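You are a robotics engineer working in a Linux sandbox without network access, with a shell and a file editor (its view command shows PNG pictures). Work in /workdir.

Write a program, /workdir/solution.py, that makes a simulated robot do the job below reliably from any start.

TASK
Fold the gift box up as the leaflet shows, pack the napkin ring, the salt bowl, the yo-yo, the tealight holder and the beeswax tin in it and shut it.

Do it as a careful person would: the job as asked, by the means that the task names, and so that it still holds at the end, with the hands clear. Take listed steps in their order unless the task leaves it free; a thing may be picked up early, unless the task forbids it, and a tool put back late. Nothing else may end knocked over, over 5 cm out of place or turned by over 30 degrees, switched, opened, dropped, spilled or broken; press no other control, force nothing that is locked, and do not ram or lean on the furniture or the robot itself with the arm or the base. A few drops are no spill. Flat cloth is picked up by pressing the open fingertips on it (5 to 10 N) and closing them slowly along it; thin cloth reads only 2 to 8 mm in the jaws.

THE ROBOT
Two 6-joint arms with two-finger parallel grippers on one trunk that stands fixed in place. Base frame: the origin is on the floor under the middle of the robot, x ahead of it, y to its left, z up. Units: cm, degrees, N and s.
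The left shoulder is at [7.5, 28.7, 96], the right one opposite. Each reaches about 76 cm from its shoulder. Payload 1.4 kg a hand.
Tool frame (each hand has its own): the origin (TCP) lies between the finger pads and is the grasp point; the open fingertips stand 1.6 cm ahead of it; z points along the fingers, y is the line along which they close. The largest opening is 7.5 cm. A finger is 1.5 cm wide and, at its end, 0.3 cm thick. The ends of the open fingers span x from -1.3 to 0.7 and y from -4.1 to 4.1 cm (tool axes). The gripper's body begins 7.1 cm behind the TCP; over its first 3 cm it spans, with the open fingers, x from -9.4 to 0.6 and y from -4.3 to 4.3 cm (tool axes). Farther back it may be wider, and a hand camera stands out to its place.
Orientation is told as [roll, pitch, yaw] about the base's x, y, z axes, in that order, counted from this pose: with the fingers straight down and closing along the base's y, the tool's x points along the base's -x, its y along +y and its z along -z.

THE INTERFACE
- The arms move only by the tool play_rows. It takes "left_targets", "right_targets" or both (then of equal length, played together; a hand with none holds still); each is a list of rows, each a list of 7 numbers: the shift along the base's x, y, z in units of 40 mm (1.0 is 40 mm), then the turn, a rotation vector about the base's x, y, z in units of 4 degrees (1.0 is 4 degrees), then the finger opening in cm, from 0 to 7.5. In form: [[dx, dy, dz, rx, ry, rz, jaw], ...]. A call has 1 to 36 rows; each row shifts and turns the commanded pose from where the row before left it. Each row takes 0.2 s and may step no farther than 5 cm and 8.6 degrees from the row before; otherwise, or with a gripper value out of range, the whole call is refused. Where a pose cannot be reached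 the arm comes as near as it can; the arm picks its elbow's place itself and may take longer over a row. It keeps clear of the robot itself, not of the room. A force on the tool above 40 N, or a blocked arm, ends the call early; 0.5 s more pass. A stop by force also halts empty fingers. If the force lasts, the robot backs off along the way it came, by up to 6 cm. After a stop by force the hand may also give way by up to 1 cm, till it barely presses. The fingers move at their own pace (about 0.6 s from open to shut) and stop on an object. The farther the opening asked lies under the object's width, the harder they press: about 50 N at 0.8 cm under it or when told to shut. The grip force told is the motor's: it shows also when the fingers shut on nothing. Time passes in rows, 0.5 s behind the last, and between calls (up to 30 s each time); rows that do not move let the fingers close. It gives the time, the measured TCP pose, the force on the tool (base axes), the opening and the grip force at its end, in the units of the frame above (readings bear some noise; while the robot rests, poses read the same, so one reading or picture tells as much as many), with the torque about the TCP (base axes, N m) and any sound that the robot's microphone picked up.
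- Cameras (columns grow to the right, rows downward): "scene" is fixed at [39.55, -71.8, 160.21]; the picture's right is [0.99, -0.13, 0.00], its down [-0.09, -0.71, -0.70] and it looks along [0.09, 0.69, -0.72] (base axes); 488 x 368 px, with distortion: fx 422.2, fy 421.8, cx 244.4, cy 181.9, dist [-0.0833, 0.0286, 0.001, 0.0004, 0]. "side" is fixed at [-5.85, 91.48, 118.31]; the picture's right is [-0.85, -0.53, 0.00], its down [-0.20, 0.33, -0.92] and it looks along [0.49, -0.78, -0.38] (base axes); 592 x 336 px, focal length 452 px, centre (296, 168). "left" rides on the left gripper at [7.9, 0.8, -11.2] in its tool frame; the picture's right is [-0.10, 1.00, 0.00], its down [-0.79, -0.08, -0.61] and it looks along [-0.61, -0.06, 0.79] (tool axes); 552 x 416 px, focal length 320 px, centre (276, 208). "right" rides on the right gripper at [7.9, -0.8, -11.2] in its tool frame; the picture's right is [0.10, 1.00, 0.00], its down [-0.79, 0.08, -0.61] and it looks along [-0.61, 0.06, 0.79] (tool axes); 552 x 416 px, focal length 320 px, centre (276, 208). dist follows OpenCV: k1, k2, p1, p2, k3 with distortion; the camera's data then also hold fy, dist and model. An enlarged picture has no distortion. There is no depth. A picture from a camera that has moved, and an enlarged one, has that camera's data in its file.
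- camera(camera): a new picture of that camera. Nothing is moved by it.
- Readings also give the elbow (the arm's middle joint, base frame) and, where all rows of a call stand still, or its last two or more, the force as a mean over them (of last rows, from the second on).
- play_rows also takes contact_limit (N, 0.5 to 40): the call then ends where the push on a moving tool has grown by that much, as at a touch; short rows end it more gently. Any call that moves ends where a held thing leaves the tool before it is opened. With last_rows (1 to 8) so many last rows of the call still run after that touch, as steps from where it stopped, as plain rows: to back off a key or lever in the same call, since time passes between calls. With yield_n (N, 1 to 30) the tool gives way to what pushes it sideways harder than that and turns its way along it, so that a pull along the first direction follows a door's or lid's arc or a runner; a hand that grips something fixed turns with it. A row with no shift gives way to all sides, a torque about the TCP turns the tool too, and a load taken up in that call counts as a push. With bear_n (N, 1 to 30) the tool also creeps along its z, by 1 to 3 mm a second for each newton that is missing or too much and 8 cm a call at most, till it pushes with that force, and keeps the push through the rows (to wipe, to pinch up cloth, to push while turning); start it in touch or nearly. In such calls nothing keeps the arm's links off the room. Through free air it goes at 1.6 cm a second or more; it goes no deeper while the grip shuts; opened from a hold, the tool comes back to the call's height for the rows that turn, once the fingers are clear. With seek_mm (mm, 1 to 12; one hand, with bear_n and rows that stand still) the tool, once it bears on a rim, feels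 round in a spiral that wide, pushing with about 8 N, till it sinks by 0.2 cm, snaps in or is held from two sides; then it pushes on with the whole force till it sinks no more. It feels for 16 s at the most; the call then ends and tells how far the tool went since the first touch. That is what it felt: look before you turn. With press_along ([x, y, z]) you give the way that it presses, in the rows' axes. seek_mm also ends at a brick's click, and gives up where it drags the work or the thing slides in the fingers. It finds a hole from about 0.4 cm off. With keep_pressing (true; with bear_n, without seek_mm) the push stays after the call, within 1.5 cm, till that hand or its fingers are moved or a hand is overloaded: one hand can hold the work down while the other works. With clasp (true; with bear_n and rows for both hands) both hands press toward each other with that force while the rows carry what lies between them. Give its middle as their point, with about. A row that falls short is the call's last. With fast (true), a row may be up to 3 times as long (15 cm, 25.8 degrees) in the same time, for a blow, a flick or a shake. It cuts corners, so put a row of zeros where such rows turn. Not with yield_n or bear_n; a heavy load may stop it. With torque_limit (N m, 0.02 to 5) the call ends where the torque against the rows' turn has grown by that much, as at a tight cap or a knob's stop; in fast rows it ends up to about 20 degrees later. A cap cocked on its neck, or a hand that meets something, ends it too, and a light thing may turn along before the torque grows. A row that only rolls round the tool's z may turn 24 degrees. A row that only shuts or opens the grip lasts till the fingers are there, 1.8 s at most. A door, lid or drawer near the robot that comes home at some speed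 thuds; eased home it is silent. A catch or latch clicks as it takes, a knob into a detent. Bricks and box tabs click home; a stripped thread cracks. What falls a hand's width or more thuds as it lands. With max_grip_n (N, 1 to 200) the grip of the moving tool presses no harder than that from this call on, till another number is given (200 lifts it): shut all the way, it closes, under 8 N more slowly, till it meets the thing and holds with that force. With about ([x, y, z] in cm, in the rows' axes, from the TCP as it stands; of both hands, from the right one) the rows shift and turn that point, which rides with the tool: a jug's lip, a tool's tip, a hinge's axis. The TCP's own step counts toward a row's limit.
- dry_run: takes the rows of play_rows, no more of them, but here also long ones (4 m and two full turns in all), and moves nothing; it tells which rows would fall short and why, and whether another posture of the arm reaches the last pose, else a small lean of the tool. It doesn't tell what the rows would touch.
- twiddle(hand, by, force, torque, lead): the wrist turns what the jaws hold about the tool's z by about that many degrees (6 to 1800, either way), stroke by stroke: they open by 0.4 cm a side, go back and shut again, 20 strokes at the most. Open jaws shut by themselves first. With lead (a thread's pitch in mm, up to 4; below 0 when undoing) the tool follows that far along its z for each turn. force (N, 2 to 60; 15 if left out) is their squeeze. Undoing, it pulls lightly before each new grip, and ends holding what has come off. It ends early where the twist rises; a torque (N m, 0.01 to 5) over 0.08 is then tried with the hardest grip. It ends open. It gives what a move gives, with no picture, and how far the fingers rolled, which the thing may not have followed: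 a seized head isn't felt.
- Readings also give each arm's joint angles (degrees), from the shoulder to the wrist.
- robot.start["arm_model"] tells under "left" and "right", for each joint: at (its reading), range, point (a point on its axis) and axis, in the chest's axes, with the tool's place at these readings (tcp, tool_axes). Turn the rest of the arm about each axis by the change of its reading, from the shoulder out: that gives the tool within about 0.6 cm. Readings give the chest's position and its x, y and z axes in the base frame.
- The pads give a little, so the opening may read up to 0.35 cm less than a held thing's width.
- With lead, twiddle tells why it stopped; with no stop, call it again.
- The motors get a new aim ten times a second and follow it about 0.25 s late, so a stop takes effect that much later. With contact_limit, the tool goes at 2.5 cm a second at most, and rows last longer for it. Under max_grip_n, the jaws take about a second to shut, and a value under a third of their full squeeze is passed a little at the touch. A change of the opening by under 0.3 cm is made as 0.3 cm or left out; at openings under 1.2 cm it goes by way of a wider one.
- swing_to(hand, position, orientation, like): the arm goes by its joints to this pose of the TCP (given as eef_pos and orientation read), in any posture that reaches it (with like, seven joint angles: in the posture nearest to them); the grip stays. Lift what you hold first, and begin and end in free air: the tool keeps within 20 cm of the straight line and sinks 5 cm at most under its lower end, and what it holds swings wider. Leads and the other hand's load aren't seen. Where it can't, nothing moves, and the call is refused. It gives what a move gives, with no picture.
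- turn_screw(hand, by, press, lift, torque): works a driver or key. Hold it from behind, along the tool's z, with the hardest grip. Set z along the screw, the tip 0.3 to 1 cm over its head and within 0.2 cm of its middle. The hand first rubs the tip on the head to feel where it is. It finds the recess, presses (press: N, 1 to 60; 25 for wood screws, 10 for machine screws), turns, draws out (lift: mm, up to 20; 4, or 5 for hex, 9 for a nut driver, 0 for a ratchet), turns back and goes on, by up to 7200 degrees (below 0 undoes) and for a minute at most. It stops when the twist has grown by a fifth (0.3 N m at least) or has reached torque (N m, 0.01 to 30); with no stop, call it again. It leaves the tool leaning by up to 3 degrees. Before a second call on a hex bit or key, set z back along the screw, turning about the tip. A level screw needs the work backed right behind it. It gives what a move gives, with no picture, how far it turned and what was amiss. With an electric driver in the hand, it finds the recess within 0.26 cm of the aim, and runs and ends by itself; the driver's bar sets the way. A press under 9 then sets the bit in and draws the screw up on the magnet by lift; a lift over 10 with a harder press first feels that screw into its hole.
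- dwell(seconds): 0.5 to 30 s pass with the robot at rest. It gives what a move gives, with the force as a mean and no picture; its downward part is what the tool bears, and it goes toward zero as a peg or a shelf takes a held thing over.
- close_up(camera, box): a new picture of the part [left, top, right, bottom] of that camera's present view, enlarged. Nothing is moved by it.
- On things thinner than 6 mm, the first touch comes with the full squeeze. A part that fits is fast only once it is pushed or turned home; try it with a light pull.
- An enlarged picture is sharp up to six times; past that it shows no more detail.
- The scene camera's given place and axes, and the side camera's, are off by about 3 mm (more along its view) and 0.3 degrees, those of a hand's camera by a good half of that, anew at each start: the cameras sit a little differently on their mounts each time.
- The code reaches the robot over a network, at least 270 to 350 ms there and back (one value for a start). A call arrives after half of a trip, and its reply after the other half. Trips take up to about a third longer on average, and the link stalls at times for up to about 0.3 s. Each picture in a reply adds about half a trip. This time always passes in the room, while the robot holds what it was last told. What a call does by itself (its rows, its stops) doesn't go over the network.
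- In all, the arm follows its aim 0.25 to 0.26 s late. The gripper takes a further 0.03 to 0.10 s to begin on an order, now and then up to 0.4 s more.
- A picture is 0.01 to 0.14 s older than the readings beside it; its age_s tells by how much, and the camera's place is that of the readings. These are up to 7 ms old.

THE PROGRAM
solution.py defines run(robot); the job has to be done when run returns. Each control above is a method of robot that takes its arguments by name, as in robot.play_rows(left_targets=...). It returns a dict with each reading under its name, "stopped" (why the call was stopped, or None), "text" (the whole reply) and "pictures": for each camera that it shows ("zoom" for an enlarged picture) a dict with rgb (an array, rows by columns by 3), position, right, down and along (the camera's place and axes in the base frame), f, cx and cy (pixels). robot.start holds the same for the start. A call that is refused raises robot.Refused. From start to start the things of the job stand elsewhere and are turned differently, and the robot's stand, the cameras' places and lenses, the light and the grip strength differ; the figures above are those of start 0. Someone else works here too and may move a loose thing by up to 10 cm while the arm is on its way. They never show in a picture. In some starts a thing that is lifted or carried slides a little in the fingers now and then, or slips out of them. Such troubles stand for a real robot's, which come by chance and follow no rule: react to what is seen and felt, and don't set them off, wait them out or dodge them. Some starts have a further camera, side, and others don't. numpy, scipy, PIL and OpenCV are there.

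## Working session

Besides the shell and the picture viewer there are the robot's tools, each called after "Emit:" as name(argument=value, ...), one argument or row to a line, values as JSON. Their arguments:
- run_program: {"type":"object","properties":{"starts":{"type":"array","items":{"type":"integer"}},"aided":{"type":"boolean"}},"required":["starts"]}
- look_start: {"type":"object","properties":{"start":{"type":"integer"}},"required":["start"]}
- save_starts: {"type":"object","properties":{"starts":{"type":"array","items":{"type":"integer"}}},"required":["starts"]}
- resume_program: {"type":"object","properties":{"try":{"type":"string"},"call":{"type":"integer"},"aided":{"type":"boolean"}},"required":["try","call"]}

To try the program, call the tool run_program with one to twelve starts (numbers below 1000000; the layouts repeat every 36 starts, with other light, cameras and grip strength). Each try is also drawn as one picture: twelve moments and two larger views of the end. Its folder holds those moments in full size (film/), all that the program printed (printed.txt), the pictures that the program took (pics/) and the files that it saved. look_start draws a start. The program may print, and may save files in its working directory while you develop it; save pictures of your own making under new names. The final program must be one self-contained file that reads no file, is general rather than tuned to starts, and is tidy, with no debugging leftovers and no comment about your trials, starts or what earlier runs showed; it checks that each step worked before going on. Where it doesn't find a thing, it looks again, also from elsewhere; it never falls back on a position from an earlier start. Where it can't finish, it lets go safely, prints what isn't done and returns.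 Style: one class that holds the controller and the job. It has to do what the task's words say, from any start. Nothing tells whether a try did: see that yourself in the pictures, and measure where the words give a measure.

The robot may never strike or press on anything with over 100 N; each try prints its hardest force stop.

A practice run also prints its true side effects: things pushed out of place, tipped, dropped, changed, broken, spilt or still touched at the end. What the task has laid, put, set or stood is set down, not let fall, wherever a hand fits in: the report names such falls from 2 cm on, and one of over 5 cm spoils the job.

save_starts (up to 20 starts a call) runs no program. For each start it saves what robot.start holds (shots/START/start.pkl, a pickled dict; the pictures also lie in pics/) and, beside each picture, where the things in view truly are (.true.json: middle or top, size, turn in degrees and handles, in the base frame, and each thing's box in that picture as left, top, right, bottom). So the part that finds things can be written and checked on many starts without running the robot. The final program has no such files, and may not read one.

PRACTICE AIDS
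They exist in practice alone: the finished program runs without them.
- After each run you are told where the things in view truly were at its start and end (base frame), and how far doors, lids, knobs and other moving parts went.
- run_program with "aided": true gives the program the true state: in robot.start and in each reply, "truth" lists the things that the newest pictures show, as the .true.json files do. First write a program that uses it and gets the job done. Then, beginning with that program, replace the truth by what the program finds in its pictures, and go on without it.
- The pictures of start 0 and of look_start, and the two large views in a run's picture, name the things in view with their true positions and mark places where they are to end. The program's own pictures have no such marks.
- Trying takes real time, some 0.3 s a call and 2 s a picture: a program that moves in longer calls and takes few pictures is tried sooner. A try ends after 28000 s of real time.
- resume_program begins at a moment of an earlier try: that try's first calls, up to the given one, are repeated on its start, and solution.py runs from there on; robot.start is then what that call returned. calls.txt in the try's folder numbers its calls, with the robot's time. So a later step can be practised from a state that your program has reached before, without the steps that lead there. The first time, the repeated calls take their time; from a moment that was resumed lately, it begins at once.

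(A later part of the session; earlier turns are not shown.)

```bash
cd /workdir && cat src/3_control.py src/4_seeing.py
```

```text
Key = dict


class GiftBoxJob:
    """The controller of both arms, and the job.

    A hand moves from key to key. A key may give, in self.frame: at or by (where the tip is to be),
    R (the tool's axes) and push (a force to bear with); also tip (x on the fingertip, and which
    finger: -1, 1, or 0 for midway), width (the opening) and squeeze (how far under it the jaws are
    sent); and its pace: speed (cm a row), turn (degrees a row) and rows (the least number).
    """

    def __init__(self, robot):
        self.robot = robot
        self.reply = robot.start
        self.frame = np.eye(4)
        self.error = {hand: USUAL_ERROR.copy() for hand in HANDS}
        self.command = {hand: self.reading(hand) for hand in HANDS}
        self.aim, self.sent, self.posture = {}, {}, {}
        self.heading = {hand: np.zeros(6) for hand in HANDS}
        self.heard = []
        for hand in HANDS:
            self.adopt(hand)
        self.colours = {}
        self.box = None
        self.folds = {}
        self.gifts = {}
        self.packed = set()
        self.bare = None
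        self.backdrop = np.array(list(itertools.product([52], range(-24, 57, 3), range(74, 105, 3))))

    # -------------------------------------------------------------------------------- moving

    def reading(self, hand):
        turn = Rotation.from_euler('xyz', self.reply[hand + '_orientation'], degrees=True)
        return pose(turn.as_matrix() @ FINGERS_DOWN, self.reply[hand + '_eef_pos'])

    def angles(self, hand):
        return joints(hand, self.reading(hand))[0]

    def opening(self, hand):
        return float(np.clip(self.reply[hand + '_gripper_width'], 0, 7.5))

    def place_of(self, hand):
        return true_tool(hand, self.angles(hand), self.error[hand])

    def adopt(self, hand):
        """Takes where the hand is as where it is meant to be."""
        self.aim[hand] = dict(pose=self.place_of(hand), width=self.opening(hand), squeeze=0,
                              tip=(0, 0), push=np.zeros(3))
        self.posture[hand] = self.angles(hand)
        self.sent[hand] = (self.reading(hand), self.opening(hand))

    def motor_angles(self, hand, wanted):
        """What the motors have to read for the tool truly to be at the wanted pose."""
        asked = wanted
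        for _ in range(3):
            got = true_tool(hand, joints(hand, asked)[0], self.error[hand])
            asked = pose(wanted[..., :3, :3] @ inv(got[..., :3, :3]) @ asked[..., :3, :3],
                         (asked + wanted - got)[..., :3, 3])
        return joints(hand, asked)

    @staticmethod
    def tip_point(tip, width):
        return np.array((tip[0], tip[1] * width / 2, TIP))

    def resolve(self, aim, key):
        """The aim that a key leads to from the given one."""
        new = {**aim, **{name: key[name] for name in ('width', 'squeeze', 'tip') if name in key}}
        turn = self.frame[:3, :3]
        R = turn @ key['R'] if 'R' in key else aim['pose'][:3, :3]
        at = apply(aim['pose'], self.tip_point(new['tip'], aim['width'])) + turn @ key.get('by', (0, 0, 0))
        if 'at' in key:
            at = apply(self.frame, key['at'])
        new['pose'] = pose(R, at - R @ self.tip_point(new['tip'], new['width']))
        if 'push' in key:
            new['push'] = turn @ key['push']
        return new

    @staticmethod
    def rows_needed(start, end, key):
        step = offset(inv(start['pose']) @ end['pose'])
        return int(np.ceil(max(norm(step[:3]) / key.get('speed', 2), norm(step[3:]) / key.get('turn', 6),
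                               norm(end['push'] - start['push']) / 3, key.get('rows', 1)) - 1e-6))

    def target(self, hand, start, end, share):
        """The pose and opening to command this far between two aims.

        The soft joints are led by what the push will bend them and by what friction holds back.
        """
        def mix(a, b):
            return a + share * (b - a)

        tips = [self.tip_point(end['tip'], aim['width']) for aim in (start, end)]
        R = start['pose'][:3, :3]
        R = R @ from_vector(share * to_vector(R.T @ end['pose'][:3, :3]))
        at = mix(apply(start['pose'], tips[0]), apply(end['pose'], tips[1]))
        q, margin = self.motor_angles(hand, pose(R, at - R @ mix(*tips)))
        if margin < -15:
            raise RuntimeError(f"the {hand} hand can't reach")
        q = np.clip(bearing(hand, q, at, mix(start['push'], end['push'])), LOWEST, HIGHEST)
        self.heading[hand] = np.clip(self.heading[hand] + (q - self.posture[hand]) / 0.08, -1, 1)
        self.posture[hand] = q
        jaw = float(np.clip(mix(start['width'], end['width']) - end['squeeze'], 0, 7.5))
        if abs(jaw - self.sent[hand][1]) < 0.299 and 0 < jaw < 7.5:
            jaw = self.sent[hand][1]
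        self.sent[hand] = (tool(hand, q + FRICTION_LAG * self.heading[hand]), jaw)
        return self.sent[hand]

    def row(self, hand, goal, jaw):
        """The row that takes the commanded pose to the goal, rounded as the robot rounds it."""
        now = self.command[hand]
        shift, turn = goal[:3, 3] - now[:3, 3], to_vector(goal[:3, :3] @ now[:3, :3].T)
        shift = np.round(shift * 4.9 / max(norm(shift), 4.9), 2)
        turn = np.round(turn * 8.4 / max(norm(turn), 8.4), 1)
        self.command[hand] = pose(from_vector(turn) @ now[:3, :3], now[:3, 3] + shift)
        return np.r_[shift / 4, turn / 4, jaw].tolist()

    def send(self, targets, **limits):
        rows = {hand + '_targets': [self.row(hand, *t) for t in targets[hand]] for hand in targets}
        self.reply = self.robot.play_rows(**rows, **limits)
        self.heard += re.findall(r'\w+', str(self.reply.get('heard') or ''))
        for hand in HANDS:
            if self.reply['stopped'] or f'{hand} hand out of reach' in self.reply['text']:
                self.command[hand] = self.reading(hand)
        return self.reply['stopped']

    def play(self, targets, **limits):
        """Plays the targets, call by call. Card slipping from the jaws is no reason to stop."""
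        done, count = 0, len(next(iter(targets.values())))
        while done < count:
            stopped = self.send({hand: targets[hand][done:done + 36] for hand in targets}, **limits)
            if not stopped:
                done += 36
                continue
            if 'left the tool' not in stopped:
                raise RuntimeError(stopped.split(';')[0])
            row = re.search(r'row (\d+)', stopped)
            done += max(int(row[1]) - 1, 1) if row else 1
            for idle in set(HANDS) - set(targets):
                self.send({idle: [self.sent[idle]]})

    def move_both(self, paths, hold=0, **limits):
        """Moves the hands through their lists of keys in step, then holds for so many rows."""
        targets = {hand: [] for hand in paths}
        try:
            for keys in itertools.zip_longest(*paths.values(), fillvalue={}):
                ends = {hand: self.resolve(self.aim[hand], key) for hand, key in zip(paths, keys)}
                count = max(self.rows_needed(self.aim[h], ends[h], key) for h, key in zip(paths, keys))
                for hand, i in itertools.product(paths, range(1, count + 1)):
                    targets[hand].append(self.target(hand, self.aim[hand], ends[hand], i / count))
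                self.aim.update(ends)
            self.play({hand: rows + rows[-1:] * hold for hand, rows in targets.items()}, **limits)
        except (RuntimeError, self.robot.Refused):
            for hand in HANDS:
                self.adopt(hand)
            raise

    def move(self, hand, *keys, **options):
        self.move_both({hand: keys}, **options)

    def wait(self, seconds):
        self.reply = self.robot.dwell(seconds=seconds)

    def touch_down(self, hand, at, force):
        """Sets the tip down gently from above, then bears on it."""
        self.move(hand, Key(at=np.add(at, (0, 0, 1))), Key(by=(0, 0, -1.2), speed=0.4),
                  Key(at=at, push=(0, 0, -force)))

    def let_go(self, hand):
        """Eases off, opens a little and withdraws upward."""
        up = self.frame[2, :3]
        width = self.opening(hand)
        self.move(hand, Key(push=(0, 0, 0)), Key(by=0.3 * up),
                  Key(tip=(0, 0), width=min(width + 3, 7.5), squeeze=0, rows=3), Key(by=7 * up))

    def attempt(self, step, *arguments, tries=3):
        """Carries a step out; where it fails, frees the hands and begins it again."""
        for left in reversed(range(tries)):
            try:
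                return step(*arguments)
            except (RuntimeError, self.robot.Refused) as trouble:
                print(f'{step.__name__}: {trouble}')
                self.free_hands()
                if not left:
                    raise

    def free_hands(self):
        for hand in HANDS:
            gaps = self.clearance(hand, self.angles(hand)[None], self.opening(hand), self.obstacles())
            if gaps[0, 1:3].min() < 2:
                with contextlib.suppress(RuntimeError, self.robot.Refused):
                    self.let_go(hand)

    def obstacles(self):
        """A cloud of points on all that stands on the table."""
        rim = np.array([(3 * cos(a), 3 * sin(a), 2.5) for a in range(0, 360, 45)] + [(0, 0, 2.5)])
        clouds = [self.backdrop] + [apply(place, rim) for place in self.gifts.values()]
        return np.vstack(clouds if self.box is None else clouds + [box_points(self.box, self.folds)])

    def clearance(self, hand, q, width, points):
        """For each posture, its gaps to the robot's body, the table, the points and the other arm."""
        a, b = capsules(hand, q, width)
        other = OTHER[hand]
        c, d = capsules(other, joints(other, self.aim[other]['pose'])[0], self.opening(other))
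        arms = segment_gap(a[:, :, None], b[:, :, None], c, d) - RADIUS[:, None] - RADIUS
        thin = points[::4]
        wrist = segment_gap(a[:, 1:6, None], b[:, 1:6, None], thin, thin) - RADIUS[1:6, None]
        things = np.minimum(wrist.min((1, 2)), hand_gap(hand, tool(hand, q), width, points))
        table = (np.minimum(a, b)[..., 2] - RADIUS).min(1) - TABLE
        return np.stack([body_gap(hand, a, b), table, things, arms.min((1, 2))], 1)

    def plan(self, hand, start, goal, width):
        """A list of postures that leads clear of everything from the start to the goal."""
        points = self.obstacles()
        ends = self.clearance(hand, np.array([start, goal]), width, points)
        needed = np.minimum(ends.min(0) - 0.3, (2.5, 5.5, 2, 3.5))

        def line(a, b, step):
            return np.linspace(a, b, int(abs(b - a).max() / step) + 2)

        def free(a, b):
            return all((self.clearance(hand, line(a, b, step), width, points) >= needed).all()
                       for step in (15, 2.5))

        def nearest(tree, q):
            return min(tree, key=lambda branch: norm(branch[-1] - q))

        random = np.random.default_rng(0)
        trees, way = ([[start]], [[goal]]), [start, goal] if free(start, goal) else None
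        for i in range(0 if way else 2500):
            guess = (start + goal) / 2 + random.normal(size=6) * min(10 + i, 50)
            guess = np.clip(guess, LOWEST + 9, HIGHEST - 9)
            branch = nearest(trees[i % 2], guess)
            guess = branch[-1] + (guess - branch[-1]) * 20 / max(abs(guess - branch[-1]).max(), 20)
            if free(branch[-1], guess):
                trees[i % 2].append(branch + [guess])
                meeting = nearest(trees[1 - i % 2], guess)
                if free(meeting[-1], guess):
                    way = (branch + [guess] + meeting[::-1])[::-1 if i % 2 else 1]
                    break
        if not way:
            raise RuntimeError(f'the {hand} arm finds no free way')
        postures = []
        while len(way) > 1:
            j = next(j for j in range(len(way) - 1, 0, -1) if j == 1 or free(way[0], way[j]))
            postures += list(line(way[0], way[j], 6)[1:])
            way = way[j:]
        return postures

    def travel(self, hand, key):
        """Takes the hand through free air to a key."""
        aim, goal = self.aim[hand], self.resolve(self.aim[hand], key)
        end, margin = joints(hand, goal['pose'])
        if margin < -4:
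            raise RuntimeError(f"the {hand} hand can't reach")
        way = self.plan(hand, joints(hand, aim['pose'])[0], end, aim['width'])
        keys = [Key(R=M[:3, :3], at=apply(M, (0, 0, TIP)), tip=(0, 0), speed=4.5, turn=8.3)
                for M in inv(self.frame) @ tool(hand, np.array(way))]
        self.move(hand, *keys, {name: goal[name] for name in ('tip', 'width', 'squeeze')}, hold=1)
        asked = self.sent[hand][0]
        astray = offset(inv(asked) @ self.reading(hand))
        if norm(astray[:3]) > 0.9 or norm(astray[3:]) > 2:
            turn = Rotation.from_matrix(asked[:3, :3] @ FINGERS_DOWN).as_euler('xyz', degrees=True)
            self.reply = self.robot.swing_to(hand=hand, position=asked[:3, 3].tolist(),
                                             orientation=turn.tolist(),
                                             like=np.insert(self.posture[hand], 2, 0).tolist())
            self.command[hand] = asked

    def take_posture(self, hand, q, **jaws):
        M = inv(self.frame) @ tool(hand, q)
        self.travel(hand, Key(R=M[:3, :3], at=apply(M, (0, 0, TIP)), tip=(0, 0), **jaws))

    def park(self, hand):
        """Takes the arm out of the other one's way."""
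        rest = np.array((-35.0, 5, 90, 65, 90, 0))
        if abs(joints(hand, self.aim[hand]['pose'])[0] - rest).max() > 10:
            self.take_posture(hand, rest)

    def ease(self, hand, keys):
        """How much room the arm has at the tightest of these keys; the fingers may touch things."""
        aims = list(itertools.accumulate(keys, self.resolve, initial=self.aim[hand]))[1:]
        poses = np.array([aim['pose'] for aim in aims])
        q, margin = joints(hand, poses)
        if margin.min() < -5:
            return margin.min() / 4
        a, b = capsules(hand, q, aims[0]['width'])
        points = self.obstacles()[::2]
        things = segment_gap(a[:, 1:6, None], b[:, 1:6, None], points, points) - RADIUS[1:6, None]
        table = np.minimum(a, b)[:, :6, 2] - RADIUS[:6] - TABLE
        q, margin = self.motor_angles(hand, poses)
        q = np.r_[q, bearing(hand, q, poses[:, :3, 3], np.array([aim['push'] for aim in aims]))]
        body = body_gap(hand, *capsules(hand, q, aims[0]['width']))
        return min(margin.min() / 4, body.min() - 0.7, things.min(), table.min())
    # -------------------------------------------------------------------------------- seeing

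    def own_fingers(self, view, hand, width):
        """The pixels of a hand's camera that its own gripper hides."""
        solids = [[(x, y, -7) for x in (1.2, -10) for y in (-6, 6)] + [(-10, y, -16) for y in (-6, 6)]]
        for g in (1, -1):
            solids.append([(x, g * (width / 2 + y), z)
                           for z, back, thick in ((1.6, -0.7, 0.3), (-3, -4.5, 1.9), (-7, -9.4, 2.6))
                           for x in (0.6, back) for y in (0, thick)])
        return grown(draw(view, [apply(inv(MOUNT[hand]), solid) for solid in solids]), 11)

    def make_view(self, camera, picture):
        rgb, f = picture['rgb'], picture['f']
        centre = np.array((picture['cx'], picture['cy'])) - 0.5
        if 'dist' in picture:
            lens, plain = (np.array([(f, 0, centre[0]), (0, fy, centre[1]), (0, 0, 1)])
                           for fy in (picture.get('fy', f), f))
            rgb = cv2.undistort(rgb, lens, np.array(picture['dist'], float), None, plain)
        view = dict(camera=camera, rgb=cv2.GaussianBlur(rgb.astype(np.float32), (0, 0), 0.7), f=f,
                    centre=centre, pose=pose(axes(picture['along'], picture['down']), picture['position']))
        blocks = apply(inv(view['pose']), BASE_PLATE)
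        hidden = draw(view, blocks[blocks[..., 2].min(1) > 1])
        if camera in HANDS:
            view['angles'] = self.angles(camera)
            view['pose'] = true_camera(camera, view['angles'], self.error[camera])
            hidden[self.own_fingers(view, camera, self.opening(camera))] = 1
        for hand in set(HANDS) - {camera}:
            ends = capsules(hand, joints(hand, self.place_of(hand))[0], self.opening(hand))
            beads = apply(inv(view['pose']), np.linspace(*ends, 12)).reshape(-1, 3)
            for bead, radius in zip(beads, np.tile(RADIUS + 1.8, 12)):
                if bead[2] > 0.3 * norm(bead):
                    cv2.circle(hidden, pixels(view, bead).astype(int), int(f * radius / bead[2]), 1, -1)
        view['clear'] = (hidden == 0).astype(np.float32)
        colours = self.colours.get(camera) or table_and_card(view)
        if colours:
            view['table'], view['tan'] = colours
            warmth = np.array((1, 0, -view['table'][0] / view['table'][2]), np.float32)
            view['card'] = np.clip(2.5 * (view['rgb'] @ warmth) / (view['tan'] @ warmth) - 0.4, 0, 1)
        return view

    def shot(self, camera):
        return self.make_view(camera, self.robot.camera(camera=camera)['pictures'][camera])

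    def viewpoints(self, hand, points, toward, distance, scatter=0.25):
        """Free postures that show the points from about this way and distance, and their merits."""
        random = np.random.default_rng(1)
        count, middle = 5000, points.mean(0)
        way = unit(unit(toward) + random.normal(size=(count, 3)) * scatter)
        away = distance * random.uniform(0.75, 1.3, (count, 1))
        cameras = pose(axes(way, random.normal(size=(count, 3))) @ rx(random.uniform(-22, -8, count))
                       @ ry(random.uniform(-15, 15, count)), middle - way * away)
        q, margin = joints(hand, cameras @ inv(MOUNT[hand]))
        kept = np.flatnonzero((margin > 9) & (abs(q[:, 4] - 90) < 60))[:250]
        if len(kept):
            gaps = self.clearance(hand, q[kept], self.aim[hand]['width'], self.obstacles())
            kept = kept[(gaps > (3, 7, 3, 4)).all(1)]
        if not len(kept):
            if scatter > 0.9:
                raise RuntimeError(f'the {hand} hand finds no place to look from')
            return self.viewpoints(hand, points, toward, distance * 1.15, scatter + 0.2)
        clear = (~self.own_fingers(HAND_LENS, hand, self.aim[hand]['width'])).astype(np.float32)
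        clear[:12] = clear[:, :12] = clear[:, -12:] = 0
        shown = sample(clear, pixels(HAND_LENS, apply(inv(cameras[kept])[:, None], points))) > 0.9
        other = OTHER[hand]
        a, b = capsules(other, self.angles(other), self.opening(other))
        eyes = cameras[kept, None, None, :3, 3]
        shown &= (segment_gap(eyes, points[:, None], a, b) > RADIUS + 1.5).all(-1)
        merit = shown.mean(1) - 0.6 * norm(way[kept] - unit(toward)) ** 2 - 0.2 * away[kept, 0] / distance
        return q[kept], merit

    def view_of(self, hand, points, toward=(0, 0, -1), distance=35):
        """Goes to a good place near by from which to see the points, and takes a picture."""
        q, merit = self.viewpoints(hand, points, toward, distance)
        self.take_posture(hand, q[np.argmax(merit - abs(q - self.angles(hand)).max(1) / 600)])
        return self.shot(hand)

    def find_blank(self):
        """Finds the flat blank, roughly, in the pictures of all cameras."""
        for attempt in range(2):
            views = [self.shot(camera) for camera in self.robot.start['pictures']]
            views = [view for view in views if 'card' in view]
            box = search_box(views, {}) if views else None
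            for view in sorted(views, key=lambda view: view['camera'] in HANDS):
                slack = 3 if view['camera'] in HANDS else 0.1
                fit = fit_box([view], box, {}, (3, 3, slack, slack, slack, 6))
                if fit.share > 0.6:
                    self.box = on_table(*fit.box[:2, 3], yaw_of(fit.box))
                    return
            for hand in HANDS:
                self.take_posture(hand, (15 + 15 * attempt, -5, 75, 78, 90, 0))
        raise RuntimeError("the box's blank is nowhere to be seen")

    def solve_errors(self, sightings, first):
        """Fits both arms' calibration and the blank's place to the sightings; gives the misfit."""
        def split(x):
            return dict(zip(HANDS, USUAL_ERROR + ERROR_SPREAD * x[3:].reshape(2, -1)))

        def blank(x):
            return first @ pose(rz(x[2]), (x[0], x[1], 0))

        def misfit(x):
            gaps = []
            for hand, error in split(x).items():
                if sightings[hand]:
                    q, seen, weight = map(np.array, zip(*sightings[hand]))
                    off = offset(inv(true_camera(hand, q, error) @ seen) @ blank(x))
                    gaps.append(4 * (weight @ off[..., None]).ravel())
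            return np.r_[np.concatenate(gaps), x]

        result = least_squares(misfit, np.zeros(3 + 2 * len(USUAL_ERROR)), method='lm', ftol=1e-3)
        self.error, self.box = split(result.x), blank(result.x)
        for hand in HANDS:
            self.aim[hand]['pose'] = true_tool(hand, self.posture[hand], self.error[hand])
        return norm(result.fun[:-len(result.x)].reshape(-1, 6)) / 4

    def calibrate(self):
        """Learns where the hands truly are, by looking at the blank from many postures."""
        self.find_blank()
        sightings, first = {hand: [] for hand in HANDS}, self.box
        for hand in HANDS:
            self.park(OTHER[hand])
            self.move(hand, Key(width=0, squeeze=0))
            outline = apply(self.box, CORNERS[(CORNERS[:, 1] < 20) & (CORNERS[:, 2] == 0)][::2])
            q, merit = self.viewpoints(hand, outline, (0, 0, -1), 36, 0.45)
            q = q[np.argsort(-merit)[:max(len(q) * 2 // 3, 12)]]
            chosen = [0]
            while len(chosen) < 11:
                chosen.append(np.argmax(norm((q[:, None] - q[chosen]) * (1, 1, 1, 1, 1, 0.6)).min(1)))
            here = q[0]
            while chosen:
                chosen.sort(key=lambda i: abs(q[i] - here).max())
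                here = q[chosen.pop(0)]
                self.take_posture(hand, here)
                view = self.shot(hand)
                if 'card' not in view:
                    continue
                fit = fit_box([view], self.box, {}, (8, 8, 8, 15, 15, 15))
                if fit.share > 0.6:
                    self.colours[hand] = view['table'], view['tan']
                    sightings[hand].append((view['angles'], inv(view['pose']) @ fit.box, fit.weight))
                    misfits = self.solve_errors(sightings, first)[-len(sightings[hand]):]
                    if misfits.max() > 2.5 and len(misfits) > 3:
                        del sightings[hand][np.argmax(misfits)]
                        self.solve_errors(sightings, first)
            if len(sightings[hand]) < 8:
                raise RuntimeError(f"the {hand} hand's pictures of the blank don't agree")

    def box_pixels(self, view):
        return grown(draw_box(view, self.box @ panel_poses(self.folds)), 4)

    def scan(self, hand, xs, ys):
        """Views, one after the other, of what has not been seen yet of this part of the table."""
        unseen = np.array(list(itertools.product(range(*xs, 4), range(*ys, 4), [TABLE])))
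        self.park(OTHER[hand])
        self.move(hand, Key(width=0, squeeze=0))
        while len(unseen) > 2:
            patch = max(norm(unseen[:, None] - unseen) < 21, key=sum)
            view = self.view_of(hand, unseen[patch], ((unseen[patch, 0].mean() - 30) / 45, 0, -1), 42)
            yield view
            clear = cv2.erode(view['clear'], np.ones((51, 51)), borderValue=0)
            seen = sample(clear, pixels(view, apply(inv(view['pose']), unseen[None])))[0] > 0.5
            unseen = unseen[~seen if seen.any() else ~patch]

    def identify(self, views):
        """Picks the gifts that are not packed yet out of the views; tells whether all are there."""
        names, groups = [name for name in GIFTS if name not in self.packed], []
        for view in views:
            for xy, looks in spot_things(view, self.box_pixels(view)):
                group = next((g for g in groups if norm(g[0][0] - xy) < 3), None)
                if group is None:
                    groups.append(group := [])
                group.append((xy, looks, view))
        misfit = np.array([[np.percentile([unlikeness(g[1], name) for g in group], 30)
                            for group in groups] for name in names])
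        self.gifts = {name: place for name, place in self.gifts.items() if name in self.packed}
        for i, j in zip(*linear_sum_assignment(misfit + [1 / len(group) for group in groups])):
            if misfit[i, j] < 3:
                xy, _, view = min(groups[j], key=lambda g: norm(g[2]['pose'][:2, 3] - g[0]))
                self.gifts[names[i]] = fit_gift(view, self.box_pixels(view), names[i], xy)
        return len(self.gifts) == len(GIFTS)

    def find_gifts(self):
        """Looks the table over until all the gifts are found."""
        views = []
        for part in (('right', (20, 73), (-42, 15)), ('left', (18, 75), (-2, 50)),
                     ('right', (18, 71), (-52, 5))):
            for view in self.scan(*part):
                views.append(view)
                if self.identify(views):
                    return
        raise RuntimeError('not found: ' + ', '.join(set(GIFTS) - set(self.gifts)))

    def survey(self):
        """Finds the gifts, the bare table, and the leaflet and the wall behind the work."""
        views = [*self.scan('right', (20, 73), (-42, 15)), *self.scan('left', (46, 75), (14, 59))]
        if not self.identify(views):
            self.find_gifts()
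        plans = [from_above(view, not_table(view) * ~self.box_pixels(view)) for view in views]
        seen = sum(shown for _, shown in plans)
        taken = sum(things * shown for things, shown in plans) > 0.6 * seen
        for place in self.gifts.values():
            taken[norm(GRID - place[:2, 3]) < 5.5] = False
        self.bare = (seen > 0) & ~taken
        behind = ndimage.binary_opening(ndimage.binary_closing(taken, iterations=2), iterations=3)
        behind = behind & (GRID[..., 0] > 42) | (GRID[..., 0] > 90)
        foot = [GRID[np.argmax(behind[:, j]), j] for j in range(0, GRID.shape[1], 4)]
        self.backdrop = np.array([(x + 0.3 * up, y, TABLE + up)
                                  for x, y in foot if -30 < y < 64 for up in range(0, 31, 3)])

    def look(self, hand, free=(), of=('floor', 'left side', 'right side', 'front', 'back'),
             toward=(0, 0, -1), distance=36):
        """Measures the box's place, and the free folds within their ranges, with one hand's camera."""
        for attempt in range(3):
            shown = np.isin(CORNER_PANEL, [INDEX[name] for name in (*of, *free)])
            points = apply(self.box @ panel_poses(self.folds)[CORNER_PANEL], CORNERS)[shown][::2]
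            view = self.view_of(hand, points, self.box[:3, :3] @ toward, distance + 7 * attempt)
            if self.measure(view, self.box, free):
                return view
            if self.level() and self.measure(view, search_box([view], self.folds), free):
                return view
        raise RuntimeError("the box doesn't look as it should")

    def level(self):
        return self.box[2, 2] > cos(3)

    def measure(self, view, box, free):
        gifts = [apply(inv(view['pose']) @ place, turned((3.6, 0), (3.6, 2.4))) for place in self.gifts.values()]
        view = {**view, 'clear': view['clear'] * (draw(view, gifts) == 0)}
        spread = (3, 3, 0.1, 0.2, 0.2, 8) if self.level() else (2, 2, 1.5, 5, 5, 6)
        fit = fit_box([view], box, self.folds, spread, free)
        doubted = {name: (0, 100) for name in fit.amiss if name in self.folds and 'ear' not in name}
        if doubted:
            other = fit_box([view], fit.box, self.folds, spread, {**dict(free), **doubted})
            fit = other if other.share > fit.share + 0.05 else fit
        if fit.share > 0.6:
            self.frame = self.box = on_table(*fit.box[:2, 3], yaw_of(fit.box)) if self.level() else fit.box
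            self.folds.update(fit.folds)
        return fit.share > 0.6
```

```bash
cd /workdir && cat src/5_gifts.py src/6_tray.py; cat dev/g2.py; cat mk2.py
```

```text
    # ----------------------------------------------------------------------- handling the gifts

    def room(self, hand, poses, width, points):
        """How much room the arm has at each of these tool poses; below 0 it doesn't fit."""
        q, margin = joints(hand, poses)
        room = np.minimum(margin, self.motor_angles(hand, poses)[1] - 1) / 5
        fits = np.flatnonzero(room > 0)
        for part in np.array_split(fits, len(fits) // 100 + 1) if len(fits) else []:
            body, table, things, arm = self.clearance(hand, q[part], width, points).T
            room[part] = np.min([room[part], body - 1, 10 * table - 2, 3 * things, arm - 2], 0)
        return np.minimum(room, 2.5)

    def plan_grasp(self, hand, name, spots):
        """The best way to take a gift to one of the spots: tool axes, grip height and spot; or None."""
        place, gift = self.gifts.pop(name), GIFTS[name]
        points = self.obstacles()
        self.gifts[name] = place
        azimuth, dip, lean = np.array(list(itertools.product(
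            range(0, 360, 90 if 'square' in gift else 15), range(40, 116, 5), (0, -12, 12)))).T
        R, height = pointing(azimuth, dip, 180) @ rx(lean), 0.6 + abs(lean) / 20
        grips = pose(R, np.outer(height, (0, 0, 1)) - TIP * R[:, :, 2])
        room = self.room(hand, place @ grips, 7.5, points)
        cost = abs(dip - 78) / 40 + abs(lean) / 10
        best, choice = -np.inf, None
        for i in sorted(np.flatnonzero(room > 0), key=lambda i: cost[i] - room[i])[:150]:
            if room[i] - cost[i] <= best:
                break
            there = np.minimum(self.room(hand, spots @ grips[i], gift['width'] + 0.6, points), room[i])
            wrist = abs(joints(hand, spots @ grips[i])[0] - joints(hand, place @ grips[i])[0])[:, 5]
            merit = np.where((there > 0) & (wrist < 120), there - cost[i] - wrist / 300, -np.inf)
            if merit.max() > best:
                best, choice = merit.max(), (R[i], height[i], spots[np.argmax(merit)])
        return choice

    def check_gift(self, view, name):
        """Tells from a close view whether the gift still stands where it was taken to be."""
        was, ignored = self.gifts[name], self.box_pixels(view)
        for xy, looks in spot_things(view, ignored):
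            if norm(xy - was[:2, 3]) < 3.5 and unlikeness(looks, name) < 4.5:
                moved = inv(was) @ fit_gift(view, ignored, name, xy)
                turn = (yaw_of(moved) + 45) % 90 - 45 if 'square' in GIFTS[name] else 0
                self.gifts[name] = was @ pose(rz(turn), moved[:3, 3])
                return norm(moved[:3, 3]) < 1.2 and abs(turn) < 10
        self.find_gifts()
        return False

    def holds(self, hand, name):
        return abs(self.opening(hand) + 0.1 - GIFTS[name]['width']) < 0.55

    def transfer(self, hand, name, R, height, spot, lift):
        """Takes a gift to the spot, passing this high over its last stretch; tells whether it did."""
        width = GIFTS[name]['width']
        self.frame = self.gifts[name]
        self.move(hand, Key(width=7.5, squeeze=0, tip=(0, 0)))
        ready = Key(R=R, at=(0, 0, 4) - 5 * R[:, 2])
        if R[2, 2] < -sin(58):
            self.travel(hand, ready)
            view = self.shot(hand)
        else:
            view = self.view_of(hand, apply(self.frame, turned((5, 0))), distance=26)
        if not self.check_gift(view, name):
            return False
        self.frame = place = self.gifts[name]
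        self.travel(hand, ready)
        self.move(hand, Key(R=R, at=(0, 0, 3.6)), Key(at=(0, 0, height), speed=0.6))
        self.move(hand, Key(width=width, squeeze=1.3, rows=3), hold=3, max_grip_n=25)
        if self.holds(hand, name):
            goal = inv(place) @ spot
            self.move(hand, Key(by=(0, 0, 3.4), speed=1.2))
            self.move(hand, *self.carrying(hand, goal @ pose(R, (0, 0, height + 3.4)), lift - 3.4))
        if self.holds(hand, name):
            self.frame = spot
            self.move(hand, Key(at=(0, 0, height + 1.2), speed=1), Key(at=(0, 0, height), speed=0.3))
        arrived = self.holds(hand, name)
        self.move(hand, Key(width=max(width, self.opening(hand)) + 0.7, squeeze=0, rows=3),
                  Key(rows=2), Key(by=(0, 0, 3), speed=1), Key(by=(0, 0, 4)))
        if arrived:
            self.gifts[name] = spot
        return arrived

    def carrying(self, hand, goal, rise):
        """Keys that swing the tip round the shoulder to the goal, rising before they reach the box."""
        here, there = self.aim[hand]['pose'] @ pose(p=(0, 0, TIP)), self.frame @ goal
        (x0, y0, z0), (x1, y1, z1) = here[:3, 3] - SHOULDER[hand], there[:3, 3] - SHOULDER[hand]
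        sweep = atan2(y1, x1) - atan2(y0, x0)
        twist = sweep + (yaw_of(there @ inv(here)) - sweep + 180) % 360 - 180
        keys = []
        for t in np.linspace(0, 1, int(np.hypot(x1 - x0, y1 - y0) / 1.7) + 2)[1:]:
            out = np.hypot(x0, y0) * (1 - t) + np.hypot(x1, y1) * t
            at = SHOULDER[hand] + rz(atan2(y0, x0) + t * sweep) @ (out, 0, z0 + t * (z1 - z0))
            at[2] += rise * np.clip((19 - abs(apply(inv(self.box), at)[:2]).max()) / 4, 0, 1)
            M = inv(self.frame) @ pose(rz(t * twist) @ here[:3, :3], at)
            keys.append(Key(R=M[:3, :3], at=M[:3, 3]))
        return [Key(by=(0, 0, apply(self.frame, keys[0]['at'])[2] - here[2, 3]))] + keys

    def make_room(self, needed):
        """Sets aside the gifts that lie near the needed points of the table, or too far off to pack."""
        needed = cKDTree(needed[:, :2])
        cells = GRID[::2, ::2].reshape(-1, 2)
        margin = (CELL * ndimage.distance_transform_edt(self.bare))[::2, ::2].ravel()
        nearest = min([self.box[0, 3] - 9] + [place[0, 3] for place in self.gifts.values()])
        cells = cells[(margin > 4) & (needed.query(cells)[0] > 5.5) & (cells[:, 0] > nearest)
                      & (abs(norm(cells - SHOULDER['right'][:2]) - 41) < 15) & (cells[:, 1] < 0)]

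        def in_the_way(name):
            xy = self.gifts[name][:2, 3]
            return needed.query(xy)[0] < 4.5 or not 24 < norm(xy - SHOULDER['right'][:2]) < 58

        def choices(name):
            others = np.array([place[:2, 3] for other, place in self.gifts.items() if other != name])
            free = cells[cKDTree(others).query(cells)[0] > 8.3]
            free = free[cKDTree(self.backdrop[:, :2]).query(free)[0] > 7]
            for x, y in sorted(free, key=lambda xy: norm((xy - (48, -14)) * (0.6, 1)))[:40:13]:
                choice = self.plan_grasp('right', name, on_table(x, y, np.arange(0, 360, 15)))
                if choice:
                    yield name, choice

        for _ in range(14):
            names = [name for name in self.gifts if in_the_way(name)]
            name, choice = next(itertools.chain.from_iterable(map(choices, names)), (None, None))
            if not name:
                return
            self.park('left')
            self.transfer('right', name, *choice, lift=3.4)


    # --------------------------------------------------------------------------- folding the tray

    def depth(self):
        """How far from the robot the table is free."""
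        return self.backdrop[abs(self.backdrop[:, 1] - 17) < 28, 0].min()

    def bench(self):
        """Where both hands can work on the box, between the robot and the leaflet."""
        return on_table(np.clip(self.depth() - 21, 35, 39), 7.5)

    def bench_for_side(self, g):
        return on_table(min(self.bench()[0, 3], 38), 14) if g > 0 else on_table(37.5, 14, 8)

    def drawn_nearer(self):
        return self.box @ pose(p=(min(40 - self.box[0, 3], 0) / self.box[0, 0], 0, 0))

    def workspace(self):
        """Points on all of the table that the box, and the hand before its front wall, will pass over."""
        stops = [self.box, self.drawn_nearer(), self.bench_for_side(1), self.bench()]
        points = [box_points(a @ nudge(t * offset(inv(a) @ b)), {})
                  for a, b in zip(stops, stops[1:]) for t in np.linspace(0, 1, 5)]
        points.append(box_points(on_table(43, -9, 39) @ pose(p=(0, 9.8, 0)), TRAY))
        points.append(apply(self.bench(), list(itertools.product(range(-9, 2), range(-32, -19), [0]))))
        return np.vstack(points)

    def draw_nearer(self):
        """Pulls the flat blank toward the robot with two fingertips behind its far edge."""
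        goal = self.drawn_nearer()
        shift = (inv(self.box) @ goal)[:3, 3]

        def keys(dip, along):
            return [Key(R=pointing(0, dip, 180), at=(15.8, along, 5), tip=(0.6, 0), width=7.5, squeeze=0),
                    Key(by=(0, 0, -3.8)), Key(by=(0, 0, -1.4), speed=0.3), Key(push=(0, 0, -2)),
                    Key(by=shift - (1.8, 0, 0), speed=0.6)]

        self.frame = self.box
        hand, *way = max(itertools.product(HANDS, range(45, 81, 5), (6, 4, 8)),
                         key=lambda w: min(self.ease(w[0], keys(*w[1:])), 3) + w[1] / 50 - abs(w[2] - 6) / 4)
        self.park(OTHER[hand])
        self.travel(hand, keys(*way)[0])
        self.move(hand, *keys(*way), Key(by=(0.5, 0, 2), push=(0, 0, 0)), Key(by=(0, 0, 4)))
        self.box = goal

    def side_hinge(self, g):
        """The frame on a side's crease, with x toward the box's middle."""
        return self.box @ pose(rz(90 + 90 * g), (9.15 * g, 0, 0))

    def plan_stroke(self, g):
        """The best way to lift a side by its edge: hand, flip, place along the crease and roll; or None."""
        self.frame = self.side_hinge(g)
        rolls = (30, 38, 46) if self.folds[f'{FLANK[g]} side'] > 6 else (30,)
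        ways = []
        for hand, flip, along, roll in itertools.product(HANDS, (1, -1), (0, -3, 3, -6, 6), rolls):
            ease = self.ease(hand, [Key(R=upright(flip, angle), at=(2.3, along, 0.3), tip=(0, flip),
                                        width=width, push=(0, 0, -18)) for angle, width in ((-4, 7.5), (roll, 7))])
            if ease > 0.3:
                ways.append((min(ease, 3) - abs(along) / 10 + roll / 10, hand, flip, along, roll))
        return max(ways)[1:] if ways else None

    def stroke(self, g, hand, flip, along, roll, grip):
        """Holds the floor down with one finger and lifts the side's edge with the other one's pad."""
        angle = self.folds[f'{FLANK[g]} side']
        inside = min(2.6, 7.1 - WALL * cos(angle))
        self.park(OTHER[hand])
        self.frame = self.side_hinge(g)
        self.travel(hand, Key(R=upright(flip, -3), at=(inside, along, 4 + WALL * sin(angle)), tip=(0, flip),
                              width=7.5, squeeze=0))
        self.touch_down(hand, (inside, along, THICKNESS), 12 + grip / 2)
        self.move(hand, Key(R=upright(flip, -4)), Key(width=inside + WALL * cos(angle) - 0.3, squeeze=6, rows=2),
                  hold=2, max_grip_n=grip)
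        width = self.opening(hand)
        self.move(hand, Key(R=upright(flip), width=width),
                  Key(R=upright(flip, roll), by=(-1, 0, 0), width=width - 1.6, turn=5), hold=20)
        self.move(hand, Key(tip=(0, 0), width=7.5, squeeze=0, push=(0, 0, 0)), Key(by=(0, 0, 7)))

    def slide_box(self, goal):
        """Takes the box by a standing side and slides it to the goal."""
        shift = goal @ inv(self.box)

        def merit(g, hand, flip, along, roll, pitch):
            keys = [Key(R=M[:3, :3] @ upright(flip, roll, pitch), at=apply(M, (-1, along, 1.5)), tip=(0, 0),
                        width=7) for M in (self.side_hinge(g), shift @ self.side_hinge(g))]
            return min(self.ease(hand, keys), 4) - abs(pitch) / 50 - abs(along + 4 * g) / 20 - abs(roll + 8) / 9

        self.frame = np.eye(4)
        standing = [g for g, flank in FLANK.items() if self.folds[f'{flank} side'] > 38]
        g, hand, flip, along, roll, pitch = max(
            itertools.product(standing, HANDS, (1, -1), (0, 4, -4, 7, -7), (-8, 0), (0, -20, 20)),
            key=lambda way: merit(*way))
        R, at = upright(flip, roll, pitch), ry(roll) @ (0, along, 1.5)
        self.park(OTHER[hand])
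        self.frame = self.side_hinge(g)
        self.travel(hand, Key(R=R, at=at + (-1, 0, 6), tip=(0, 0), width=7, squeeze=0))
        self.move(hand, Key(by=(0, 0, -6)), Key(at=at, width=0, rows=5), hold=6, max_grip_n=30)
        self.box, self.frame = goal, shift @ self.frame
        self.move(hand, Key(R=R, at=at + (0, 0, 0.1), speed=1, turn=2.5), Key(at=at, rows=2),
                  Key(by=(-1, 0, 0), width=7, rows=4), Key(by=(0, 0, 7)))
        self.look(hand, {f'{FLANK[g]} side': (0, 95)})

    def raise_sides(self):
        """Lifts both sides stroke by stroke, bringing the blank to where the arm can do it."""
        sides = {g: f'{flank} side' for g, flank in FLANK.items()}
        grips = itertools.cycle((14, 18, 11))
        self.look('left', dict.fromkeys(sides.values(), (0, 90)))
        for _ in range(24):
            angles = {g: self.folds[side] for g, side in sides.items()}
            standing = max(angles.values()) > 38
            low = sorted((g for g in sides if angles[g] < (25 if standing else 38)), key=lambda g: -g - angles[g])
            if not low:
                return
            g, way = next(((g, way) for g in low if (way := self.plan_stroke(g))), (low[0], None))
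            cramped = cKDTree(self.backdrop).query(box_points(self.box, self.folds))[0].min() < 3.5
            if standing and (cramped or not way):
                self.slide_box(self.bench_for_side(g))
            elif way:
                self.stroke(g, *way, next(grips) if angles[g] < 6 else 11)
                self.look(way[0], {sides[g]: (0, 90)})
            else:
                self.draw_nearer()
                self.look('left')
        raise RuntimeError("the sides don't stay up")

    def crease_side(self, g):
        """Holds the floor down and bends a side far over, so that it springs back to upright."""
        side = f'{FLANK[g]} side'

        def key(angle):
            x, _, z = ry(angle) @ (-WALL, 0, 0) + ry(max(angle, 90)) @ (1.6, 0, -0.2)
            return Key(at=(g * (9.15 - x), -3.5, z + THICKNESS / 2),
                       push=np.clip((angle - 55) / 9, 0, 8) * np.array((-g * sin(angle), 0, cos(angle))))

        if norm(offset(inv(self.box) @ self.bench()) / (2, 3, 1, 1, 1, 6)) > 1:
            self.slide_box(self.bench())
        start = key(self.folds[side])['at']
        self.park('left')
        self.travel('right', Key(R=facing('right'), at=np.add(start, (1.2 * g, 0, 4)), tip=(0.6, -g),
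                                 width=4, squeeze=0))
        self.travel('left', Key(R=facing('left'), at=(0, 9, 8), tip=(0.6, 0), width=7, squeeze=0))
        self.touch_down('left', (0, 9, THICKNESS), 16)
        self.move('right', Key(by=(0, 0, -4)), *map(key, np.linspace(self.folds[side], 160, 24)), hold=28)
        self.move('right', *[Key(key(angle), push=(0, 0, 0)) for angle in range(140, 70, -10)], Key(by=(0, 0, 5)))
        self.let_go('left')
        self.folds[side] = 88
        self.park('right')
        self.look('left', {side: (0, 105)}, toward=(0.4 * g, 0, -1))
        if self.folds[side] < 80:
            raise RuntimeError(f'the {side} sinks back')

    def hold_side(self, hand, g, along):
        """Grips a side, leaning it out a little, and holds the box down by it."""
        self.travel(hand, Key(R=facing(hand, 6 * g), at=(9.6 * g, along, 7.5), tip=(0.6, 0), width=4, squeeze=0))
        self.move(hand, Key(at=(9.25 * g, along, 1)), Key(width=0, rows=3), hold=4, max_grip_n=40)
        if not 0.05 < self.opening(hand) < 0.6:
            raise RuntimeError(f'the {FLANK[g]} side is not in the jaws')
        self.move(hand, Key(push=(0, 0, -14)))

    def fold_ear(self, g, e):
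        """Swings an ear in and well past the square, while the other hand holds its side."""
        hand = 'left' if e > 0 else 'right'
        ear = f'{FLANK[g]} {END[e]} ear'

        def key(angle, z=2.5):
            return Key(at=(g * (9.15 - 3.6 * sin(angle)), e * (9.33 + 3.6 * cos(angle)), z))

        first = self.folds.get(ear, 0) - 50
        self.park(OTHER[hand])
        self.travel(hand, Key(key(first, 7.5), R=facing(hand), tip=(-0.6, 0), width=0, squeeze=0))
        self.hold_side(OTHER[hand], g, -5 * e)
        self.move(hand, *map(key, np.linspace(first, 130, 18)), hold=25)
        self.move(hand, *map(key, (100, 80, 60, 45)), key(45, 7.5))
        self.let_go(OTHER[hand])
        self.folds[ear] = 82
        self.park(OTHER[hand])
        self.look(hand)

    def roll_front(self):
        """Lifts the front wall, rolls its inner half over the ears and squeezes the two together."""
        def key(y, z, roll, width, push=(0, 0, 0), **more):
            return Key(R=rz(90) @ upright(1, roll), at=(0, y - 9.65, z), tip=(0, 1), width=width, push=push,
                       speed=0.8, **more)

        self.park('left')
        self.travel('right', key(-13, 7, -45, 0, squeeze=0))
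        self.hold_side('left', -1, 3)
        self.move('right', key(-12.5, 2, -55, 0), key(-12, 1.2, -55, 0))
        self.move('left', Key(push=(0, 0, -1)), Key(R=rx(-14) @ facing('left'), at=(-9.15, 3.4, 2.8), speed=0.3))
        self.move('right', key(-6.8, 1.2, -55, 0), key(-6.3, 3.3, -55, 0))
        self.move('left', Key(R=facing('left', 1), at=(-9.15, 3, 1), speed=0.3), Key(push=(0, 0, -18)))
        self.move('right', key(-4.6, 5.6, -48, 0), key(-1.9, 7.1, -38, 2), key(0.9, 7.8, -28, 5, (0, 3, 0)))
        self.move('right', key(2.7, 7.5, -20, 6, (0, 3, -2)), key(4, 5.2, -15, 6, (0, 1, -6)), hold=10)
        self.move('right', *[key(*way, (0, 0, -6)) for way in ((3.8, 3.4, -5, 4.4), (3.4, 2, 0, 3.7), (3, 1, 0, 3.2))])
        for grip in (15, 25, 35, 45):
            self.move('right', key(1.2, 1, 0, 1.4, (0, 0, -3), squeeze=2, rows=3), hold=3, max_grip_n=grip)
        self.move('right', key(2.3, 1.5, 0, 4, squeeze=0), Key(by=(0, 0, 8)))
        self.let_go('left')
        self.folds.update(TRAY)
        self.park('left')
        self.look('right', {'front': (0, 90)})

    def seat_front(self):
        """Presses the front wall's top down until the tabs click into the floor."""
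        self.travel('right', Key(R=upright(-1), at=(0, -9.3, 8), tip=(0, 0), width=7.5, squeeze=0))
        self.touch_down('right', (0, -9.3, 5.2), 20)
        self.move('right', Key(rows=4))
        self.let_go('right')
        if self.heard.count('click') < 2:
            raise RuntimeError("the front wall's tabs have not clicked home")

    def fold_back(self):
        """Stands the tray on its back wall for a while, which bends that wall up."""
        def keys(pitch, along):
            hinge = np.array((0, 9.65, THICKNESS / 2))
            return [Key(R=upright(1, 0, pitch - tilt), at=hinge + rx(-tilt) @ ((-9.15, along, 2) - hinge),
                        tip=(0, 0), push=(0, 0, -tilt / 30)) for tilt in range(0, 91, 5)]

        self.park('right')
        self.look('left')
        way = max(itertools.starmap(keys, itertools.product((22, 29, 36), (0, -4, 3))),
                  key=lambda way: min(self.ease('left', way), 2))
        self.travel('left', Key(way[0], at=way[0]['at'] + (0, 0, 6), width=4, squeeze=0))
        self.move('left', way[0], Key(width=0, rows=3), hold=4, max_grip_n=40)
        self.move('left', *way)
        self.wait(8)
        self.move('left', *way[::-1])
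        self.let_go('left')
        self.folds['back'] = 33
        self.look('left', {'back': (0, 60)}, of=('floor', 'lid'), toward=(0.3, 0, -1))
        if self.folds['back'] < 18:
            raise RuntimeError('the back wall sinks back')
def experiment(robot):
    s=Dev(robot); done=getattr(s,'done',2*bool(STATE))
    side=lambda g,*a:['LS' if g<0 else 'RS']
    traced(s,'stroke',side,slice(-3,None)); traced(s,'crease_side',side,slice(-5,-3)); traced(s,'slide_box',lambda *a:['LS','RS'],slice(1,2)); traced(s,'draw_nearer',lambda:[],slice(0))
    traced(s,'fold_ear',lambda g,e:['LR'[g>0]+'FB'[e>0]+'E','LR'[g>0]+'S'],slice(5,7)); traced(s,'roll_front',lambda:['FW','WT','IW'],slice(5,18)); traced(s,'seat_front',lambda:['FW','WT','IW']); traced(s,'fold_back',lambda:['BW'],slice(-5,-1))
    def first(): s.calibrate(); say(len(s.mis),s.mis.max().round(1),s.boxerr()); s.survey(); say(s.gifterr(),'depth',s.depth())
    def room(): s.make_room(s.workspace()); s.park('right')
    def sides(): s.attempt(s.raise_sides,tries=5)
    def crease(): [s.attempt(s.crease_side,g) for g in FLANK]
    def ears(): [s.fold_ear(g,e) for g in FLANK for e in END]
    def front(): s.roll_front(); s.seat_front()
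    def back(): s.fold_back()
    for s.done,f in list(enumerate((first,room,sides,crease,ears,front,back),1))[done:]: f(); s.save(f.__name__)
"""mk2.py EXPERIMENT [RUN CALL]: builds solution.py from src/, the harness and an experiment; 'final' builds the real one."""
import sys,glob,pickle,zlib,base64
src=''.join(open(f).read() for f in sorted(glob.glob('/workdir/src/[1-9]*.py')))
if sys.argv[1]!='final':
    st=''
    if len(sys.argv)>2:
        f=glob.glob('/workdir/runs/%s*/state_%s.pkl'%(sys.argv[2],sys.argv[3]))[0]; st=base64.b64encode(zlib.compress(pickle.dumps(pickle.load(open(f,'rb'))[0]))).decode(); src+='\nSTATE_FILE=%r\n'%f
    src+='\nSTATE=%r\n'%st+open('/workdir/dev/harness.py').read()+open('/workdir/dev/%s.py'%sys.argv[1]).read()
open('/workdir/solution.py','w').write(src); compile(src,'solution.py','exec')
```

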